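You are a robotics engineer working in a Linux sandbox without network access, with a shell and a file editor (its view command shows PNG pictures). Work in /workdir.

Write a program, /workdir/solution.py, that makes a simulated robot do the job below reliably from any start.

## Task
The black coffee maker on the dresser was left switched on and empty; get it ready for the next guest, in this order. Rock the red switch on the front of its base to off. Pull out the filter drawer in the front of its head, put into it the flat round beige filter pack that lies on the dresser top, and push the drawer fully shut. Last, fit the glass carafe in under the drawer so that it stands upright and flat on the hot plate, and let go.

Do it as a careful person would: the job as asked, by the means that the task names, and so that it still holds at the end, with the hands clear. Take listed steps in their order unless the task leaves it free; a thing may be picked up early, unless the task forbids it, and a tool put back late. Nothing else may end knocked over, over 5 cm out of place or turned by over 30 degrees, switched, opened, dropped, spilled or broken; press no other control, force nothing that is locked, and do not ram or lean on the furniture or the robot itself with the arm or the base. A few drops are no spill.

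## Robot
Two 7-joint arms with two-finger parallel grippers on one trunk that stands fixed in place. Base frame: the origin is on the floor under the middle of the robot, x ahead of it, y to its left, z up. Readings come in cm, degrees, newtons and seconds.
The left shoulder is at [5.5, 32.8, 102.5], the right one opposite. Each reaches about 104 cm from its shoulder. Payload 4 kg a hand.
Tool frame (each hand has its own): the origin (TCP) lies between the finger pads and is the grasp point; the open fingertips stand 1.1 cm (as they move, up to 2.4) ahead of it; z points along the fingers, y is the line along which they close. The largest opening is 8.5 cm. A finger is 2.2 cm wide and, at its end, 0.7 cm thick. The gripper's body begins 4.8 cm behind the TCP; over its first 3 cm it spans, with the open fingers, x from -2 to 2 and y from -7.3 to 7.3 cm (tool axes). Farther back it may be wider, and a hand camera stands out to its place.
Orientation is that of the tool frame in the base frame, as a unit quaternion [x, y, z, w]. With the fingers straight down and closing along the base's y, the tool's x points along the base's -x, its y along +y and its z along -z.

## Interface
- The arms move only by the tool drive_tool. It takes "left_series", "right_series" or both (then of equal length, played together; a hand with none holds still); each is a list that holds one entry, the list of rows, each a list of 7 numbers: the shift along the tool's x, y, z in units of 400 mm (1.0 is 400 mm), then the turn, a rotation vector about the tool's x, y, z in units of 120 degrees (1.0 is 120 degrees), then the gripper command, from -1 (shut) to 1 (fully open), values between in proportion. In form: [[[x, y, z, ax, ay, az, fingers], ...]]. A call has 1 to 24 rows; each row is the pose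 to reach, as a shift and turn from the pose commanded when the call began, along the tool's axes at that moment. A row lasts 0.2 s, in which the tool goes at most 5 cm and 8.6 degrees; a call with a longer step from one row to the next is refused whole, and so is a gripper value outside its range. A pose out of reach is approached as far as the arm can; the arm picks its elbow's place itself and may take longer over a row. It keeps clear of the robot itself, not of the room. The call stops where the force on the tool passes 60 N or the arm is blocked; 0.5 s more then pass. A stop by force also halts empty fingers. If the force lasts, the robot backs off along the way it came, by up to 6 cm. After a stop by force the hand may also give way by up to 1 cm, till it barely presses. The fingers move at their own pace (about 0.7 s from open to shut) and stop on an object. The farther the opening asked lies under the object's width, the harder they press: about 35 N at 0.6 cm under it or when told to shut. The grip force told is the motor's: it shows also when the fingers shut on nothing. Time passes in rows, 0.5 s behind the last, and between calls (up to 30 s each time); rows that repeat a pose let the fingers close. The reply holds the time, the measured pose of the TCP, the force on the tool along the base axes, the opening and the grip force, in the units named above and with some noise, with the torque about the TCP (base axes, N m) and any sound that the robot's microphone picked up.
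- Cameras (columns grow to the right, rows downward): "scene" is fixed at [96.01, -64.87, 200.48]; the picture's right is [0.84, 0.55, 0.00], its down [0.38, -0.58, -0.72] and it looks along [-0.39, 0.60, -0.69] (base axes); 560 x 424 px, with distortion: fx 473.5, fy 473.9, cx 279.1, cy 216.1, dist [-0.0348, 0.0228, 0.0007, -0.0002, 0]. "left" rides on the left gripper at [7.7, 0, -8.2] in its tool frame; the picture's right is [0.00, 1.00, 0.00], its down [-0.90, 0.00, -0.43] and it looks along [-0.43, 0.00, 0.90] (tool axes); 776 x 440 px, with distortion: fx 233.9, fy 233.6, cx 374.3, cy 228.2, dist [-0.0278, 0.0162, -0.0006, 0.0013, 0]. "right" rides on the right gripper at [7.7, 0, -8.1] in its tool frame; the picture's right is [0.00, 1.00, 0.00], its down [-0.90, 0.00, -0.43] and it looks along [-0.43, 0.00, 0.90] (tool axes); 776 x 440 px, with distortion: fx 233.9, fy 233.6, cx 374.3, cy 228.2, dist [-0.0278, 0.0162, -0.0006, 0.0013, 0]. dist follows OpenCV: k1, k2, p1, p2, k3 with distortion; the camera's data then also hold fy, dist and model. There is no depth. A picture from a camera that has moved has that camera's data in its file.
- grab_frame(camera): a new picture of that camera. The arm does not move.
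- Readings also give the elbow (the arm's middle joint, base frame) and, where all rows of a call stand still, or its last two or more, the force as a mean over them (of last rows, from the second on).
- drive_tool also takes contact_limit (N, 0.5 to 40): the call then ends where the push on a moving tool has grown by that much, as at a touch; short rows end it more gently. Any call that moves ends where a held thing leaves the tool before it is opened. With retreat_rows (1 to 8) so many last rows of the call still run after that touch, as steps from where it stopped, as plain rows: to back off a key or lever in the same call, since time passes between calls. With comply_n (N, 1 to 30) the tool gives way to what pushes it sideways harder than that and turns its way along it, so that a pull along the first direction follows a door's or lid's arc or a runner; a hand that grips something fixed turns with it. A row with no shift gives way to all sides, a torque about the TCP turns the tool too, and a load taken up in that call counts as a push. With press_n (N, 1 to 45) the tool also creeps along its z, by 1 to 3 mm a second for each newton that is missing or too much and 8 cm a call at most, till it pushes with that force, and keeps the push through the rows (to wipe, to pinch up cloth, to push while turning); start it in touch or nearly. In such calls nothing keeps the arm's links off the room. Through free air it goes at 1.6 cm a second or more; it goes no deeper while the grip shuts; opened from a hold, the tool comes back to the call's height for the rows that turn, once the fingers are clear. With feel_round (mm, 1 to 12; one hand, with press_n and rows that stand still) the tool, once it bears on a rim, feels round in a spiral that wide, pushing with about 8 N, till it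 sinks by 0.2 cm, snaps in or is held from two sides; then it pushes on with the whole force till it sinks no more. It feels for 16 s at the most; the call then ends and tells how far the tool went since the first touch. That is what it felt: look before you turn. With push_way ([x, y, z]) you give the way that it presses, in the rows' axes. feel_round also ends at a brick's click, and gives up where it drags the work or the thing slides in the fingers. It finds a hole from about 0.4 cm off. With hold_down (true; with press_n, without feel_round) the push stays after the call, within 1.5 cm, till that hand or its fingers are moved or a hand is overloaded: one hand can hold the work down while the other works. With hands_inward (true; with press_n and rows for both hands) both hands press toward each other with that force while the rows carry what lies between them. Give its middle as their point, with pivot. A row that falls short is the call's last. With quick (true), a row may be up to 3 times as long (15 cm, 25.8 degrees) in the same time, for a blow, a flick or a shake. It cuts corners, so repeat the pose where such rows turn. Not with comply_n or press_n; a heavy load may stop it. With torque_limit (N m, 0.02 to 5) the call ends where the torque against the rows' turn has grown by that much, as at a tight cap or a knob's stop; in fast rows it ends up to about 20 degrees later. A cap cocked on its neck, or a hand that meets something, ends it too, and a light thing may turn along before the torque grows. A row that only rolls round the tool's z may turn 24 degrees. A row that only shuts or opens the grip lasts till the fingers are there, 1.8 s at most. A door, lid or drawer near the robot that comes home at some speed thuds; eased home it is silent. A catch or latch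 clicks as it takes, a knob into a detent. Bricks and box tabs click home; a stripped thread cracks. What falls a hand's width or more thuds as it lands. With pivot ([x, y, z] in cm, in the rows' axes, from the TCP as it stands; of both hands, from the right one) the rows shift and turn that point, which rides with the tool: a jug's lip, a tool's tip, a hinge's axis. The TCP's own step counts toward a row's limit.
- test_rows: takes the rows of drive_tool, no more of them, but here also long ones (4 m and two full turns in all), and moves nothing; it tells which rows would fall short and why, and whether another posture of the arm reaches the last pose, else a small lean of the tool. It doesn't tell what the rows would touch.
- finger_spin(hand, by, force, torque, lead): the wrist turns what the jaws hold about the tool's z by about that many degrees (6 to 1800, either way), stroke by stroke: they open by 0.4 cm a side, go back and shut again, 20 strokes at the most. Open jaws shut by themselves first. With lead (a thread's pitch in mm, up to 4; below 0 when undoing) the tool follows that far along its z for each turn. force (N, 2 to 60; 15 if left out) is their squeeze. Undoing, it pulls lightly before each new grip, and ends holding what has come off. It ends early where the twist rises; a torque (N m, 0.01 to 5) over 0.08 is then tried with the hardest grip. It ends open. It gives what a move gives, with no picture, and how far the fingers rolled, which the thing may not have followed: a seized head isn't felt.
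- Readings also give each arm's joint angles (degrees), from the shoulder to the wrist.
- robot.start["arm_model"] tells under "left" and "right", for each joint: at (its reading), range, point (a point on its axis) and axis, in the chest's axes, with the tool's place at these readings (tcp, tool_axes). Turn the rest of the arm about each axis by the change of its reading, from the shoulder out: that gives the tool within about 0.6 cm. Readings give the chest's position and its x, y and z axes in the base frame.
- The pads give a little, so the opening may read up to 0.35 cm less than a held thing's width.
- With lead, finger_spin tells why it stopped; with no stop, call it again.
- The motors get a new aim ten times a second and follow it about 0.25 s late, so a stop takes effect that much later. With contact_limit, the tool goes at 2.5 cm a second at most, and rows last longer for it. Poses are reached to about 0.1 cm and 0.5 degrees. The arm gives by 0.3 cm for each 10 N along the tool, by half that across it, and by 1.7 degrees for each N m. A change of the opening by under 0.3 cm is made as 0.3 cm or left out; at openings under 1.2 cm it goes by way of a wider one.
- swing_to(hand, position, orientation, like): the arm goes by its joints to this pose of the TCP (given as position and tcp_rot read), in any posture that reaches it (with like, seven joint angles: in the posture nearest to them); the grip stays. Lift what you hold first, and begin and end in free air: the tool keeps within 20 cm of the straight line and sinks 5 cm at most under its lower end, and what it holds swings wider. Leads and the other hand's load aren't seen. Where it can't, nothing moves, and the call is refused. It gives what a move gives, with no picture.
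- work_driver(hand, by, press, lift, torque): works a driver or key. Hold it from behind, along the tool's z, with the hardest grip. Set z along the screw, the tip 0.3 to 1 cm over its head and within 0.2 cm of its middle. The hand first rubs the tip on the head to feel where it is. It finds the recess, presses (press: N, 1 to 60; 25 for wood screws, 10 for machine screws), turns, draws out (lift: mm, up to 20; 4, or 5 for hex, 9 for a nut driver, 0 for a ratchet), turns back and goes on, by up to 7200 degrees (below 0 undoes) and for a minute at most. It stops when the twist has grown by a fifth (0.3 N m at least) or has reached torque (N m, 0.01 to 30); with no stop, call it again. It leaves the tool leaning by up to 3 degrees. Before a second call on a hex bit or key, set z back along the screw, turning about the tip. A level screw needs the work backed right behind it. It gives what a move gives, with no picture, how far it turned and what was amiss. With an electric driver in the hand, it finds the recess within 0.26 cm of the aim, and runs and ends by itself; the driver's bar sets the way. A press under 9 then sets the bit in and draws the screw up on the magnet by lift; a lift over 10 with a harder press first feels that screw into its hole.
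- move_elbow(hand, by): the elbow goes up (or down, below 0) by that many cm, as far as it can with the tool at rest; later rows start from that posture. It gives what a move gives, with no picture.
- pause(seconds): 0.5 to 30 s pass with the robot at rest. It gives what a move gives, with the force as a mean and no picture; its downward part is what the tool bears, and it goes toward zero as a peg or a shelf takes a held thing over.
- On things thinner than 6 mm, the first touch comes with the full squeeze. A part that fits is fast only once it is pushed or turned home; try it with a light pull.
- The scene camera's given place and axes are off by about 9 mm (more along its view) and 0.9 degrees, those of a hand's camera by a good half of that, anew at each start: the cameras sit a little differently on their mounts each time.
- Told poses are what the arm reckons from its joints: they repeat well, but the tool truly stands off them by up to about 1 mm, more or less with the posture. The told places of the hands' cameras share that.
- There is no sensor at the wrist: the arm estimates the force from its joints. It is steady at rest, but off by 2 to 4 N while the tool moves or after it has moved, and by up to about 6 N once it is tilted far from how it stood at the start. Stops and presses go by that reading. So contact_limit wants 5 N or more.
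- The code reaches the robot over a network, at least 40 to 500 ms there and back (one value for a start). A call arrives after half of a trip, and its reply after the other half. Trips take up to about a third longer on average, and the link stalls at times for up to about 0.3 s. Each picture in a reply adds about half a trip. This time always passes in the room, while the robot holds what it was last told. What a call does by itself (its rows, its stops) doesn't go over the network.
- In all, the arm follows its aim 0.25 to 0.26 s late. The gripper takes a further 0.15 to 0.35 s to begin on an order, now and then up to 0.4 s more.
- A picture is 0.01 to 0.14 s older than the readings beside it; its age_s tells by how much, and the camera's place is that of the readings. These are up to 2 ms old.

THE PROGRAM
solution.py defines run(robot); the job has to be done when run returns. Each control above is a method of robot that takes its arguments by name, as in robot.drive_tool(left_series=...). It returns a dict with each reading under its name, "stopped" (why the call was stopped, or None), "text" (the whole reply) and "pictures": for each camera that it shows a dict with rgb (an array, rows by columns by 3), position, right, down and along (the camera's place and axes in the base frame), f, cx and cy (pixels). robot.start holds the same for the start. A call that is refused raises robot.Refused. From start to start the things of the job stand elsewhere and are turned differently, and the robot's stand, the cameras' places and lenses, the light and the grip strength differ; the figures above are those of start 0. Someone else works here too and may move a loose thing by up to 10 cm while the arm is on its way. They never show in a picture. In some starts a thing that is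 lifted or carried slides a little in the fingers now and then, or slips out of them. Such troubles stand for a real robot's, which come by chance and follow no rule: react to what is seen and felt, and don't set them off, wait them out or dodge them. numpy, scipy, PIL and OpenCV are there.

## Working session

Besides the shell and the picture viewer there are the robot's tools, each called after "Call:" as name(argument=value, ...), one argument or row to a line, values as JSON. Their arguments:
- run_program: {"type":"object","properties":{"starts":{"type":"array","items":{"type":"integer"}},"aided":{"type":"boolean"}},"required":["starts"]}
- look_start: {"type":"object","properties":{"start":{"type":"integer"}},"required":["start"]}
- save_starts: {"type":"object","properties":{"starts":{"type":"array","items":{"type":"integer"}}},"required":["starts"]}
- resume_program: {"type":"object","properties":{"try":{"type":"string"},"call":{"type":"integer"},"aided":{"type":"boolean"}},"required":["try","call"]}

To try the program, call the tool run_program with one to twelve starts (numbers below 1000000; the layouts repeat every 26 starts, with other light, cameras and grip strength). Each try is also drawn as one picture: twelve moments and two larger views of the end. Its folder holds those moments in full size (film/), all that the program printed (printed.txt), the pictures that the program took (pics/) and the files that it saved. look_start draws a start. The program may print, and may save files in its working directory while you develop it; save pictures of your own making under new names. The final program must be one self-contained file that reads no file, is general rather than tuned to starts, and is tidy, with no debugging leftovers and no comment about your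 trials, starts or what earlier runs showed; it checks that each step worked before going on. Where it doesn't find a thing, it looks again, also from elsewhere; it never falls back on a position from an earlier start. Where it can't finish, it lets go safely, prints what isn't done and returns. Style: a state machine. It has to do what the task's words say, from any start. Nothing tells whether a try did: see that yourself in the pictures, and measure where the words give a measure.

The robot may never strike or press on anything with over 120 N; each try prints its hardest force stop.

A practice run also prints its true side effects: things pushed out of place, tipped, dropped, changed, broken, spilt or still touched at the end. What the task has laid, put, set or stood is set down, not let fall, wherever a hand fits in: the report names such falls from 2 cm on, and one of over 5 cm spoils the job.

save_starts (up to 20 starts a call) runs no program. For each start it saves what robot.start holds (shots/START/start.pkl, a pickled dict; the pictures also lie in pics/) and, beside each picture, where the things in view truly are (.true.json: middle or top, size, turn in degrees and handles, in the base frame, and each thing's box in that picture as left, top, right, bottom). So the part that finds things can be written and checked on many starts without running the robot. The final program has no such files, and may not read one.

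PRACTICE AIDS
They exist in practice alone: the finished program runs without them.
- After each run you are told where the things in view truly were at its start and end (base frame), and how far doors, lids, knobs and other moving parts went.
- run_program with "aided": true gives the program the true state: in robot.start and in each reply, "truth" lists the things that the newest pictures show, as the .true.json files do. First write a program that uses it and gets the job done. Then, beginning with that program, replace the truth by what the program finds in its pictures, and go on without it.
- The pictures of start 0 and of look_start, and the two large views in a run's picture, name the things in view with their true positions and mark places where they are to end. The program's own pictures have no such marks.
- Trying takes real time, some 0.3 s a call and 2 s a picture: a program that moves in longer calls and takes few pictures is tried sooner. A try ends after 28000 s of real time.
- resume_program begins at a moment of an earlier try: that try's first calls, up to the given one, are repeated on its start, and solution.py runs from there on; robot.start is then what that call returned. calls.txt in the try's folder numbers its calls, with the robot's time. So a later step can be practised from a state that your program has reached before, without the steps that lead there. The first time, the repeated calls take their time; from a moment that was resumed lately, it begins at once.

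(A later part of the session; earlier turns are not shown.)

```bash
            return (spots[:, 0] > -24.0) & (spots[:, 1] > -37.0)
        arm.follow(arm.route(goal, solids, flat, over_top), step=2.2, turn=5.5)

    def release(self, gap):
        self.arm.grip(gap)
        self.held, self.arm.load = None, NO_LOAD

    def rest_pose(self, arm):
        return np.r_[arm.shoulder + [36.0, 0.0, 43.5], -15.0 * arm.side, 25.0, 0.0]

    def rest(self):
        self.travel(self.rest_pose(self.arm))

    def let_go(self):
        """Sets down what the hand holds, and draws the hands back from whatever they are at."""
        arm = self.arm
        if self.held and arm.gripping:
            self.attempt(self.set_carafe_aside if self.held == "carafe" else self.set_pack_aside)
        if self.held and arm.gripping:
            arm.feel(shifted(arm.pose, -25.0 * UP), step=0.5)
        if self.held:
            setattr(self.sight, self.held, None)
        self.held, arm.load = None, NO_LOAD
        if arm.gripping:
            arm.grip(arm.gap + 1.5)
        if self.sight.maker and arm.clearance(arm.pose, self.obstacles(arm)) < 1.0:
            arm.move(backed(arm.pose, STAND_OFF), step=1.5)
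        self.stop_steadying()

    # ------------------------------------------------------------ looking

    def look(self, camera=None):
        self.sight.look(camera or self.arm, self.held)

    def look_from(self, spots):
        """Looks from the first of these spots [x, y, z, turn, pitch] of the machine's frame that is free."""
        maker, arm = self.sight.maker, self.arm
        for x, y, z, turn, pitch in spots:
            pose = np.r_[maker.at([x, y, z]), maker.yaw + turn, pitch, 0.0]
            if arm.clearance(pose, self.obstacles(arm)) > TRAVEL_MARGIN:
                self.travel(pose)
                self.look()
                break

    def calibrate(self):
        """Shows the machine to the working hand's camera from several sides, to learn how that camera sits."""
        arm, back = self.arm, -self.sight.out
        if arm.opening < FULL_GAP:
            arm.grip(FULL_GAP)
        self.sight.begin_calibration(arm)
        for side in (arm.side, -arm.side):
            self.look_from([(back - 19, 13 * side, 27, -35 * side, 30), (back - 22, 6 * side, 27, -18 * side, 30),
                            (back - 26, 3 * side, 27, -8 * side, 30)])
        self.look_from([(back - 19, 0, 19, 0, 15), (back - 22, 0, 22, 0, 20)])
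        self.sight.end_calibration(arm)

    def search(self, name):
        """Looks for a thing, from ever other places, till it is seen."""
        self.look()
        for y, turn in ((0, 0), (-16, 0), (12, -10), (-22, -20), (-12, 25), (8, 20)):
            if name in self.sight.seen:
                return
            self.look_from([(-24, y, 27, turn, 40), (-27, y, 30, turn, 30), (-27, y / 2, 30, turn / 2, 25)])
        for camera in (self.other(self.arm), "scene"):
            if name not in self.sight.seen:
                self.look(camera)
        if name not in self.sight.seen:
            raise Setback("the %s is not to be seen" % name)

    def close_in(self, name, choose, grasp, gap):
        """Comes up to a loose thing in stages, with a fresh look at each, and returns the choice of grasp."""
        stage = 0
        for _ in range(12):
            if getattr(self.sight, name) is None:
                self.search(name)
            if stage < 2:
                choice = choose()
            arm, pose = self.arm, grasp(getattr(self.sight, name), *choice[:2])
            high = backed(pose, STAND_OFF + 3.0)
            high[2] = self.sight.maker.origin[2] + 15.0
            if stage == 0 and arm.clearance(high, self.obstacles(arm), gap=gap) > TRAVEL_MARGIN:
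                self.travel(high, gap)
            elif stage < 2:
                stage = 1
                self.travel(backed(pose, STAND_OFF), gap)
            else:
                arm.go(backed(pose, 3.4), step=1.5)
            self.look()
            if name not in self.sight.seen:
                setattr(self.sight, name, None)
                stage = 0
            elif stage and np.linalg.norm(grasp(getattr(self.sight, name), *choice[:2])[:3] - pose[:3]) > 1.0:
                stage = 1
            elif stage == 2:
                return choice
            else:
                stage += 1
        raise Setback("the %s does not stay in one place" % name)

    # ------------------------------------------------------------ states: the start

    def unfold(self):
        """Raises both hands to where they overlook the dresser."""
        for arm in self.arms:
            if arm.name not in self.rest_bodies:
                arm.drive([(arm.position + np.array([-6.0, 0.0, 11.0]) * share, arm.rotation)
                           for share in (0.25, 0.5, 0.75, 1.0)])
                arm.swing(self.rest_pose(arm))
                self.rest_bodies[arm.name] = arm.body()
        return self.find_maker

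    def find_maker(self):
        for turn in (0.0, 55.0, -30.0):
            for arm in self.arms:
                if turn:
                    arm.go(self.rest_pose(arm) + [0.0, 0.0, 0.0, turn * arm.side, 0.0, 0.0])
                self.look(arm)
                if turn:
                    arm.go(self.rest_pose(arm))
            if self.sight.maker:
                self.arm = min(self.arms, key=lambda arm: np.linalg.norm(self.sight.maker.origin - arm.shoulder))
                return self.find_things
        raise Setback("the coffee maker is not to be seen")

    def find_things(self):
        if not self.sight.calibrated(self.arm):
            self.calibrate()
        for name in ("carafe", "pack"):
            if getattr(self.sight, name) is None:
                self.search(name)
        return self.next_step()

    # ------------------------------------------------------------ states: the switch

    def rocker_stroke(self, turn, pitch, ahead=0.0, deeper=0.0):
        """From the stand-off onto the rocker's upper ledge, then down and out, which rocks its top forward."""
        maker = self.sight.maker
        x = -6.65 + ahead - 0.4 * abs(math.sin(math.radians(turn)))
        points = ((x, 3.0), (x, 2.1), (x - 0.35, 1.55 - deeper), (x - 1.3, 2.0))
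        poses = [lowest_corner(maker.at([px, ROCKER[1], pz]), maker.yaw + turn, pitch, 0.0) for px, pz in points]
        return [backed(poses[0], STAND_OFF - 1.0)] + poses

    def plan_switch(self, *left_out):
        def rate(arm, turn, pitch):
            solids = self.obstacles(arm, "base", *left_out)
            return (arm.clearance(self.rocker_stroke(turn, pitch), solids, gap=0.0, touch=self.only("base")),
                    abs(turn) / 25.0 + abs(pitch - 30.0) / 15.0)
        return self.best(list(itertools.product(range(-50, 51, 10), (25, 30, 35))), rate)

    def switch_off(self):
        if self.plan_switch() is None:
            if self.plan_switch("pack"):
                return self.shift_pack
            if self.plan_switch("pack", "glass", "handle"):
                return self.shift_carafe
        choice = self.take_turn(self.plan_switch(), "press the switch")
        arm = self.arm
        self.look_from([(-17, -4, 15, choice[0], choice[1])])
        choice = self.take_turn(self.plan_switch(), "press the switch")
        self.travel(self.rocker_stroke(*choice)[0], gap=0.0)
        self.look()
        for ahead, deeper in ((0.0, 0.0), (0.0, 0.25), (0.2, 0.25), (-0.2, 0.35), (0.1, 0.55)):
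            if self.sight.lamp_on is False:
                break
            start, over, on, rocked, free = self.rocker_stroke(*choice, ahead, deeper)
            arm.go(over, step=1.5)
            arm.go(on, rocked, step=0.2)
            arm.go(free, start, step=1.5)
            self.look()
        if self.sight.lamp_on is not False:
            raise Setback("the lamp has not gone out")
        return self.done(SWITCH)

    # ------------------------------------------------------------ states: the drawer

    def steady(self):
        """Has the other hand press on the machine's top if it reaches it, since the machine slides easily."""
        helper, maker = self.other(self.arm), self.sight.maker
        solids = [self.arm.body(), Solid(maker, (-45, -7, 12), (-8, 7, 32))] + self.only(*set(self.solids()) - {"head"})

        def way(turn, pitch):
            side = -math.copysign(3.5, turn)
            on = lowest_corner(maker.at([-2.0, side, MAKER_TOP + 0.6]), maker.yaw + turn, pitch, 0.0)
            return [shifted(backed(on, 3.0), 3.0 * UP), on]

        def rate(arm, turn, pitch):
            return (arm.clearance(way(turn, pitch), solids, gap=0.0, touch=self.only("head")) / 3.0,
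                    abs(pitch - 20.0) / 20.0 + abs(turn) / 90.0)
        turns = [side * turn for side in (-1, 1) for turn in (45, 55, 65, 75)]
        plan = self.best(list(itertools.product(turns, (8, 14, 20))), rate, [helper])
        if plan:
            over, on = way(*plan.choice)
            self.steadying = True
            self.travel(over, 0.0, helper)
            helper.go(on, step=1.2)
            helper.hold_down(12.0)

    def stop_steadying(self):
        if self.steadying:
            helper = self.other(self.arm)
            if helper.position[2] < self.sight.maker.origin[2] + MAKER_TOP + 3.0:
                helper.move(shifted(helper.pose, 3.0 * UP), step=1.0)
            self.travel(self.rest_pose(helper), arm=helper)
            self.steadying = False

    def tab_grasp(self, out, pitch, sink=0.0):
        maker = self.sight.maker
        return aim(maker.at([TAB_FRONT + 1.9 - out, 0.0, TAB_HEIGHT - sink]), (maker.yaw, pitch, 0.0),
                   (0.0, 0.0, finger_tip(TAB_WIDTH)))

    def slide_drawer(self, goal):
        """Takes the drawer by its tab and draws it to one of its stops, in stages, watching that the machine stays."""
        def rate(arm, pitch):
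            way = [self.tab_grasp(0.0, pitch), self.tab_grasp(DRAWER_TRAVEL + STAND_OFF, pitch)]
            return arm.clearance(way, self.obstacles(arm, "drawer", "head"), gap=TAB_GAP), abs(pitch - 12.0) / 20.0
        pitch, = self.take_turn(self.best([(12,), (20,), (28,)], rate), "take the drawer's tab")
        arm, sight = self.arm, self.sight
        self.travel(self.tab_grasp(sight.out + STAND_OFF, pitch), TAB_GAP)
        self.look()
        self.steady()
        arm.go(self.tab_grasp(sight.out, pitch), step=1.5)
        arm.grip(0.0)
        if abs(arm.gap - TAB_WIDTH) > 0.6:
            raise Setback("the fingers missed the drawer's tab")
        stood, sink = sight.maker, 0.0 if self.steadying else 0.25
        stops = np.linspace(sight.out, goal + math.copysign(0.35, goal - 1.0), 2 if self.steadying else 6)
        for out in stops[1:]:
            arm.go(self.tab_grasp(out, pitch, sink), step=0.5)
            sight.out = float(np.clip(out, 0.0, DRAWER_TRAVEL))
            if not self.steadying:
                self.look()
                if np.linalg.norm(sight.maker.origin - stood.origin) > 1.2:
                    sight.maker = stood
                    arm.go(self.tab_grasp(sight.out, pitch), step=0.5)
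                    raise Setback("the machine slides instead of its drawer")
        arm.grip(TAB_GAP)
        arm.go(self.tab_grasp(goal + STAND_OFF, pitch))
        self.stop_steadying()

    def open_drawer(self):
        self.slide_drawer(DRAWER_TRAVEL)
        self.look()
        if self.sight.out < DRAWER_TRAVEL - 0.5:
            raise Setback("the drawer is not fully out")
        return self.load_pack

    def shut_drawer(self):
        self.slide_drawer(0.0)
        side = self.arm.side
        self.look_from([(-15, 11 * side, 22, -45 * side, 30), (-15, -11 * side, 22, 45 * side, 30), (-17, 0, 24, 0, 30)])
        if self.sight.out > 0.3:
            raise Setback("the drawer is not fully shut")
        return self.shift_pack if LOAD in self.to_do else self.done(SHUT)

    # ------------------------------------------------------------ states: the filter pack

    def drawer_entry(self, turn, pitch):
        """Along the drawer's diagonal, where the fingers have most room: over it, at its rim, deep, and deepest."""
        maker = self.sight.maker
        heading, lean = maker.yaw + turn, math.radians(pitch)
        room = DRAWER_HALF_WIDTH * math.sqrt(2.0) - PACK_RADIUS
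        ahead = min(room - 0.85 - 2.0 * FINGER_HALF_WIDTH * math.sin(lean), 0.85)
        depth = min((ahead + room - 1.15) * math.tan(lean), 3.3)
        middle = maker.at([-max(self.sight.out, DRAWER_TRAVEL - 0.5), 0.0, DRAWER_RIM])
        return [lowest_corner(middle + along * level(heading) + rise * UP, heading, pitch - less, PACK_GAP)
                for along, rise, less in ((-1.5, 2.5, 7), (0.1, 0.0, 4), (ahead, 0.8 - depth, 1), (ahead, -depth, 0))]

    def plan_entry(self, arm):
        def rate(arm, turn, pitch):
            solids, way = self.obstacles(arm, "drawer", "head", "pack"), self.drawer_entry(turn, pitch)
            return arm.clearance(way, solids, gap=PACK_GAP, touch=self.only("head"), load=NO_LOAD), -pitch / 8.0
        return self.best(list(itertools.product((-45, 45), range(30, 53))), rate, [arm])

    def plan_pack(self, *left_out, out=None):
        pack, maker = self.sight.pack, self.sight.maker
        entries = {arm: self.plan_entry(arm) for arm in self.arms}
        support = ("dresser",) if maker.local(pack.origin)[2] < 1.0 else ("dresser", "base", "head")

        def rate(arm, heading, pitch):
            grasp = pack_grasp(pack, heading, pitch)
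            way = [backed(grasp, STAND_OFF), grasp, shifted(grasp, 0.8 * UP)]
            solids = self.obstacles(arm, "pack", *support, *left_out, out=out)
            clearance = min(arm.clearance(way, solids, gap=FULL_GAP),
                            arm.clearance(grasp, [], gap=FULL_GAP, touch=self.only(*support)) + 1.0)
            penalty = abs(heading - bearing(pack.origin - arm.shoulder)) / 60.0 + (pitch - 30.0) / 15.0
            return clearance, penalty - (entries[arm].choice[1] / 8.0 if entries[arm] else 0.0)
        return self.best(list(itertools.product(maker.yaw + np.arange(-80, 81, 10), (30, 36, 44))), rate)

    def take_pack(self):
        choice = self.close_in("pack", lambda: self.take_turn(self.plan_pack(), "take the pack"), pack_grasp, FULL_GAP)
        arm, pack = self.arm, self.sight.pack
        grasp = pack_grasp(pack, *choice)
        arm.go(shifted(grasp, 1.5 * UP - 0.5 * level(choice[0])), step=1.0)
        if arm.feel(shifted(grasp, 0.5 * UP)):
            raise Setback("a finger came down on the pack")
        if arm.feel(shifted(grasp, -0.55 * UP), step=0.15):
            grasp[2] = arm.position[2] + 0.15
        arm.go(grasp)
        arm.grip(PACK_GAP - 0.8)
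        if not PACK_GAP - 0.35 < arm.gap < PACK_GAP + 0.5:
            arm.grip(FULL_GAP)
            raise Setback("the fingers missed the pack")
        self.held, self.grip_angles = "pack", choice
        ring = [pack.at([0.0, 0.0, PACK_HEIGHT / 2.0]) + 2.8 * level(angle) for angle in range(0, 360, 30)]
        arm.load = load_balls(grasp, ring, 0.9)
        arm.go(shifted(grasp, 0.8 * UP), step=0.5)

    def set_pack_aside(self):
        """Lays the held pack on a free spot beside the drawer's way."""
        arm, maker = self.arm, self.sight.maker
        solids = self.obstacles(arm, "dresser", out=DRAWER_TRAVEL)

        def pose(x, y, turn):
            return pack_grasp(Place(maker.at([x, y, 0.0])), maker.yaw + turn, self.grip_angles[1])

        def rate(arm, x, y, turn):
            way = [pose(x, y, turn), backed(pose(x, y, turn), STAND_OFF)]
            return arm.clearance(way, solids, gap=FULL_GAP) - 1.0, np.linalg.norm(way[0][:3] - arm.position) / 15.0
        plan = self.best(list(itertools.product((-14, -19), (11, 15, -11, -15), (-45, -20, 0, 20, 45))), rate, [arm])
        if plan is None:
            raise Setback("there is no free spot for the pack")
        spot = pose(*plan.choice)
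        self.carry(shifted(spot, 0.8 * UP), self.obstacles(arm))
        arm.feel(spot)
        self.release(FULL_GAP)
        self.sight.pack = Place(maker.at([*plan.choice[:2], 0.0]))
        arm.go(backed(spot, STAND_OFF), step=1.5)
        self.look()

    def shift_pack(self):
        """Takes the pack from where it is in the way, or would be out of reach under the open drawer."""
        if self.sight.pack and self.plan_pack() is None and self.plan_pack("glass", "handle"):
            return self.shift_carafe
        self.take_pack()
        self.set_pack_aside()
        return self.next_step()

    def pack_in_drawer(self):
        sight = self.sight
        spot = sight.pack and sight.maker.local(sight.pack.origin) - [-sight.out, 0.0, DRAWER_FLOOR]
        return "pack" in sight.seen and np.abs(spot[:2]).max() < 2.0 and abs(spot[2]) < 1.0

    def load_pack(self):
        sight = self.sight
        if sight.pack is None:
            self.search("pack")
        if not self.pack_in_drawer():
            if self.plan_pack(out=DRAWER_TRAVEL) is None:
                if self.plan_pack(out=0.0):
                    return self.shut_drawer if sight.out > 1.0 else self.shift_pack
                if self.plan_pack("glass", "handle", out=0.0):
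                    return self.shift_carafe
            if sight.out < DRAWER_TRAVEL - 0.5:
                return self.open_drawer
            self.take_pack()
            self.lower_pack()
            if not self.pack_in_drawer():
                raise Setback("the pack does not lie in the drawer")
        return self.done(LOAD)

    def lower_pack(self):
        arm, sight = self.arm, self.sight
        choice = self.take_turn(self.plan_entry(arm), "reach into the drawer")
        self.carry(self.drawer_entry(*choice)[0], self.obstacles(arm))
        self.look()
        over, rim, deep, deepest = self.drawer_entry(*choice)
        arm.go(rim, step=0.7)
        if arm.feel(deep, step=0.5) or arm.feel(deepest):
            arm.go(shifted(arm.pose, 0.15 * UP))
        if arm.position[2] > rim[2] - 0.6:
            arm.go(over, step=1.0)
            raise Setback("the pack does not go down into the drawer")
        self.release(arm.gap + 0.45)
        sight.pack = Place(sight.maker.at([-sight.out, 0.0, DRAWER_FLOOR]))
        arm.go(rim, over, step=1.0)
        self.look()

    # ------------------------------------------------------------ states: the carafe

    def held_at(self, spot, turn, slant, pitch):
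        """The hand's pose with the carafe at a spot of the machine's frame."""
        maker = self.sight.maker
        return handle_grasp(Place(maker.at(spot), maker.yaw + turn), slant, pitch)

    def plan_carafe(self, to_plate):
        """The grasp of the handle, and how the carafe is turned on the plate if it is to go there at once."""
        carafe, maker, plans = self.sight.carafe, self.sight.maker, []
        for arm in self.arms:
            solids = self.obstacles(arm, "glass", "handle")

            def rate(arm, slant, pitch, turn):
                spots = (ENTRY_X, 0, CARRY_LIFT), (ENTRY_X, 0, ENTRY_LIFT), (0, 0, ENTRY_LIFT), (0, 0, PLATE_TOP)
                way = [self.held_at(spot, turn, slant, pitch) for spot in spots]
                room = arm.clearance(way + [backed(way[-1], STAND_OFF)], solids, gap=HANDLE_GAP) if to_plate else 1.5
                return room, penalty + (turn / 90.0) ** 2
            for slant, pitch in itertools.product(range(-100, 101, 10), (14, 22, 32)):
                grasp = handle_grasp(carafe, slant, pitch)
                room = arm.clearance([backed(grasp, STAND_OFF), grasp], solids + glass_solids(carafe), gap=HANDLE_GAP)
                if room > LEAST_CLEARANCE and abs(wrap(grasp[3] - maker.yaw)) < 110.0:
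                    penalty = (slant / 80.0) ** 2 + abs(pitch - 20.0) / 30.0 - min(room, 1.5)
                    penalty += (wrap(grasp[3] - bearing(carafe.origin - arm.shoulder)) / 70.0) ** 2
                    turns = [turn for turn in range(-75, 76, 15) if abs(turn + slant) <= 60] if to_plate else [0]
                    plans.append(self.best([(slant, pitch, turn) for turn in turns], rate, [arm]))
        return max(filter(None, plans), key=lambda plan: plan.score, default=None)

    def take_carafe(self, to_plate):
        """Grips the handle and lifts the carafe just off the dresser; off the machine it is drawn forward first."""
        choice = self.close_in("carafe", lambda: self.take_turn(self.plan_carafe(to_plate), "take the carafe"),
                               handle_grasp, HANDLE_GAP)
        arm, carafe = self.arm, self.sight.carafe
        grasp = handle_grasp(carafe, *choice[:2])
        arm.go(grasp, step=0.8)
        arm.grip(0.0)
        if not 0.7 < arm.gap < 1.8:
            arm.grip(HANDLE_GAP)
            raise Setback("the fingers missed the handle")
        self.held, self.grip_angles = "carafe", choice[:2]
        arm.load = load_balls(grasp, carafe.at([0.0, 0.0, 6.0]), CARAFE_RADIUS)
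        self.sight.take_hold(arm)
        arm.go(shifted(grasp, (CARRY_LIFT if self.sight.maker.local(carafe.origin)[2] < 1.0 else 1.1) * UP), step=0.5)
        self.draw_carafe_out()
        return choice

    def held_spot(self):
        """Where in the machine's frame the carafe hangs, if it hangs as it was taken."""
        pose, (slant, pitch) = self.arm.pose, self.grip_angles
        return self.sight.maker.local(pose[:3] - handle_grasp(Place(np.zeros(3), pose[3] - slant), slant, pitch)[:3])

    def draw_carafe_out(self):
        """Brings the held carafe from over the machine's base to the front of it, low over the dresser."""
        arm, (x, y, z) = self.arm, self.held_spot()
        if z > CARRY_LIFT + 0.4:
            if x > ENTRY_X + 1.0 and abs(y) < 10.0:
                arm.go(shifted(arm.pose, (ENTRY_X - x) * level(self.sight.maker.yaw)), step=1.0)
            arm.feel(shifted(arm.pose, (CARRY_LIFT - z) * UP), step=0.5)

    def carry_solids(self):
        """The obstacles for a carafe that is carried low: what lies on the dresser counts as tall."""
        solids = self.obstacles(self.arm, "dresser", "pack") + base_solids(self.sight.maker, 8.0)
        return solids + (pack_solids(self.sight.pack, 6.0) if LOAD in self.to_do and self.sight.pack else [])

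    def set_carafe_down(self, height):
        """Lowers the carafe till it stands at that height, lets go of it and draws the hand back."""
        arm, maker, spot = self.arm, self.sight.maker, self.held_spot()
        arm.feel(shifted(arm.pose, (height - spot[2] - 0.1) * UP))
        self.release(HANDLE_GAP)
        self.sight.carafe = Place(maker.at([*spot[:2], height]), arm.pose[3] - self.grip_angles[0])
        arm.go(backed(arm.pose, STAND_OFF), step=1.2)
        self.look()

    def set_carafe_aside(self):
        """Stands the held carafe on a free spot, turned so that it is easy to take again."""
        self.draw_carafe_out()
        arm, solids = self.arm, self.carry_solids()

        def rate(arm, x, y, turn):
            pose = self.held_at((x, y, 0.0), turn, *self.grip_angles)
            clearance = min(arm.clearance(shifted(pose, CARRY_LIFT * UP), solids) - 1.0,
                            arm.clearance([backed(pose, STAND_OFF), pose], self.obstacles(arm), gap=HANDLE_GAP, load=NO_LOAD))
            return clearance, abs(turn) / 45.0 + np.linalg.norm(pose[:3] - arm.position) / 12.0
        spots = list(itertools.product((-4, -10, -16), (-30, -24, -18)))
        spots += [(ENTRY_X - 0.5, y) for y in (-8, 0) if self.to_do == [FIT]]
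        plan = self.best([(*spot, turn) for spot in spots for turn in range(-135, 136, 15)], rate, [arm])
        if plan is None:
            raise Setback("there is no free spot for the carafe")
        x, y, turn = plan.choice
        self.carry(self.held_at((x, y, CARRY_LIFT), turn, *self.grip_angles), solids, flat=True)
        self.set_carafe_down(0.0)

    def shift_carafe(self):
        """Takes the carafe from where it is in the way, or turns its handle to where it can be held better."""
        self.take_carafe(to_plate=False)
        self.set_carafe_aside()
        return self.next_step()

    def carafe_on_plate(self):
        spot = self.sight.carafe and self.sight.maker.local(self.sight.carafe.origin) - PLATE_TOP * UP
        return "carafe" in self.sight.seen and np.hypot(*spot[:2]) < 0.9 and abs(spot[2]) < 0.5

    def fit_carafe(self):
        if self.sight.carafe is None:
            self.search("carafe")
        if not self.carafe_on_plate():
            if self.plan_carafe(to_plate=True) is None:
                return self.shift_carafe
            slant, pitch, turn = self.take_carafe(to_plate=True)
            self.carry(self.held_at((ENTRY_X, 0, CARRY_LIFT), turn, slant, pitch), self.carry_solids(), flat=True)
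            self.slide_carafe_in(turn, slant, pitch)
            self.set_carafe_down(PLATE_TOP)
            if not self.carafe_on_plate():
                raise Setback("the carafe does not stand in the middle of the plate")
        return self.done(FIT)

    def slide_carafe_in(self, turn, slant, pitch):
        """Between the plate and the drawer in short stages, each after a look at how the carafe hangs."""
        arm, sight = self.arm, self.sight
        arm.go(self.held_at((ENTRY_X, 0, ENTRY_LIFT), turn, slant, pitch), step=1.0)
        for x in (-11.0, -8.0, -4.5, -1.5, -0.15):
            self.look()
            slip = sight.maker.local(sight.carafe.origin) - self.held_spot()
            if "carafe" not in sight.seen or abs(slip[2]) > 0.9 or np.hypot(*slip[:2]) > 2.0 or sight.lean > 8.0:
                raise Setback("the carafe has slid in the fingers")
            if arm.feel(self.held_at(np.array([x, 0.0, ENTRY_LIFT]) - slip, turn, slant, pitch), step=0.5):
                raise Setback("the carafe touches the machine")


def run(robot):
    Job(robot).run()
EOF
python - <<'EOF'
s=open('/workdir/dev/p1_core.py').read()
s=s.replace('''    def tool_point(self''','''    @property
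    def gripping(self):
        return self.gap > self.opening + 0.4

    def tool_point(self''')
open('/workdir/dev/p1_core.py','w').write(s)
s=open('/workdir/dev/stub.py').read()
s=s.replace("    def begin_cal","    def take_hold(self, arm): pass\n    def begin_cal")
s+="        self.lean = KNOWN['coffee carafe']['tilt']\n"
open('/workdir/dev/stub.py','w').write(s)
s=open('/workdir/dev/fake.py').read()
s=s.replace("    def begin_cal","    lean=0\n    def take_hold(s,a):pass\n    def begin_cal")
s=s.replace("        tip=p+R","        if 'hold_down' in k:s.ev.append('H%d/%d'%tuple(pose_of(p,R)[3:5].round()))\n        tip=p+R")
s=s.replace("if abs(l[2]-17.3)<1 and abs(l[1])<1:s.out","if 0:s.out")
open('/workdir/dev/fake.py','w').write(s)
s=open('/workdir/dev/log.py').read()
s=s.replace("import pickle, inspect","import pickle, inspect, warnings\nwarnings.filterwarnings('ignore', 'Gimbal')")
s=s.replace("('drive', 'move', 'go', '_logread')","('drive', 'move', 'go', '_logread', 'follow')")
open('/workdir/dev/log.py','w').write(s)
EOF
timeout 570 python dev/fake.py 2>&1 | cut -c1-200
```

```text
0 [-14.   6.] [ -2. -26.] 51 call3 Sl0 Dl Pl-20/30 E-45/38 Dl calr3 Cr31/14 s-20 y0 | 39 looks 87s 3s 
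1 [-17.   9.] [ -6. -27.] 1 call3 Sl0 Dl Pl-20/30 E-45/38 Dl Cl-19/22 s-20 y-15 | 36 looks 79s 4s 
2 [-18.   7.] [  2. -25.] -31 call3 Sl0 Dl Pl-20/30 E-45/46 Dl Cl-31/22 s0 y-15 | 36 looks 79s 3s 
3 [-19.  10.] [  5. -18.] -83 call3 Sl0 H75/8 Dl Pl-20/30 E-45/50 H75/8 Dl Cl-3/22 s80 Cl-30/14 s30 y-30 | 28 looks 104s 4s 
4 [-17.   8.] [ -2. -32.] 78 call3 Sl0 H75/8 Dl Pl-20/30 E-45/51 H75/8 Dl calr2 Cr48/14 s-30 y0 | 28 looks 106s 3s 
5 [-18.   4.] [-21. -22.] -123 call3 Sl0 Dl Pl-20/30 E-45/40 Dl Cl-73/14 s50 y-45 | 35 looks 77s 2s 
6 [-16.   5.] [-20. -10.] 109 call3 Sl-40 Dl Pl-20/30 E-45/38 Dl calr3 Cr79/14 s-30 y0 | 39 looks 90s 3s 
7 [-18.  10.] [-15. -25.] -105 call3 Sl0 Dl Pl-20/30 E-45/46 Dl Cl-65/14 s40 y0 | 35 looks 79s 2s 
8 [-14.   4.] [-17. -19.] -53 call3 Sl0 Dl Pl-30/30 E-45/44 Dl Cl-43/22 s10 y15 | 36 looks 78s 4s 
9 [-13.   3.] [-22. -11.] 97 call3 Sl-30 H75/8 Dl Pl-20/30 E-33/31 H75/8 Dl calr2 Cr77/14 s-20 y30 | 28 looks 104s 3s 
10 [-14.  10.] [ -4. -21.] 148 call3 Sl0 H75/8 Dl Pl-20/30 E-45/50 H75/8 Dl calr3 Cr68/14 s-80 y74 | 29 looks 102s 3s 
11 [-17.  10.] [-16. -22.] 57 call3 Sl0 H75/8 Dl Pl-10/30 E-45/51 H75/8 Dl calr2 Cr47/22 s-10 y30 | 28 looks 102s 4s 
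12 [-18.  11.] [-12. -28.] 45 call3 Sl0 Dl Pl-10/30 E-45/47 Dl calr2 Cr35/22 s-10 y30 | 38 looks 86s 3s 
13 [-18.   7.] [-18. -20.] 40 call3 Sl0 Dl Pl-20/30 E-45/46 Dl calr2 Cr40/22 s0 y-15 | 38 looks 85s 4s 
14 [-15.   3.] [-15. -21.] -27 call3 Sl0 Dl Pl-30/30 E-45/44 Dl Cl-37/22 s-10 y-14 | 36 looks 77s 4s 
15 [-16.   5.] [-22. -25.] -93 call3 Sl0 Dl Pl-20/30 E-45/39 Dl Cl-73/22 s20 y15 | 36 looks 79s 3s 
16 [-14.   9.] [-15. -28.] 37 call3 Sl0 H75/8 Dl Pl-20/30 E-45/51 H75/8 Dl calr2 Cr27/22 s-10 y-15 | 28 looks 103s 4s 
17 [-15.   9.] [-21. -21.] 113 call3 Sl0 Dl Pl-10/30 E-45/47 Dl calr2 Cr93/14 s-20 y0 | 38 looks 88s 3s 
18 [-17.  11.] [ -7. -34.] 25 call3 Sl0 Dl Pl-10/30 E-45/47 Dl calr2 Cr15/22 s-10 y30 | 38 looks 86s 4s 
19 [-15.   4.] [-22. -15.] -157 call3 Sl-10 Dl Pl-30/30 E-45/44 Dl y-157 | 27 looks 58s 2s shift_carafe: no hand has room to take the carafe / shift_carafe: no hand has room to take the carafe / shift
20 [-14.   6.] [-20. -24.] -77 call3 Sl0 Dl Pl-20/30 E-45/46 Dl Cl-57/22 s20 y15 | 36 looks 79s 3s 
21 [-12.  12.] [-10. -33.] -71 call3 Sl0 H75/8 Dl Pl-10/30 E-45/51 H75/8 Dl Cl-61/22 s10 y15 | 26 looks 96s 4s 
22 [-14.  11.] [-15. -25.] 12 calr3 Sr-45 Dr Pr-15/30 E0/51 Dr Cr-23/32 s10 y30 | 35 looks 77s 3s 
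23 [-12.  10.] [-19. -36.] -127 call3 Sl0 Dl Pl-10/30 E-45/47 Dl Cl-77/14 s50 y0 | 36 looks 81s 2s 
24 [-14.   8.] [ -1. -31.] -122 call3 Sl0 Dl Pl-20/30 E-45/39 Dl Cl-42/14 s80 y-75 | 35 looks 79s 3s 
25 [-13.  10.] [ -2. -32.] 94 call3 Sl0 Dl Pl-20/30 E-45/38 Dl calr3 Cr54/14 s-40 y45 | 38 looks 87s 3s 
```

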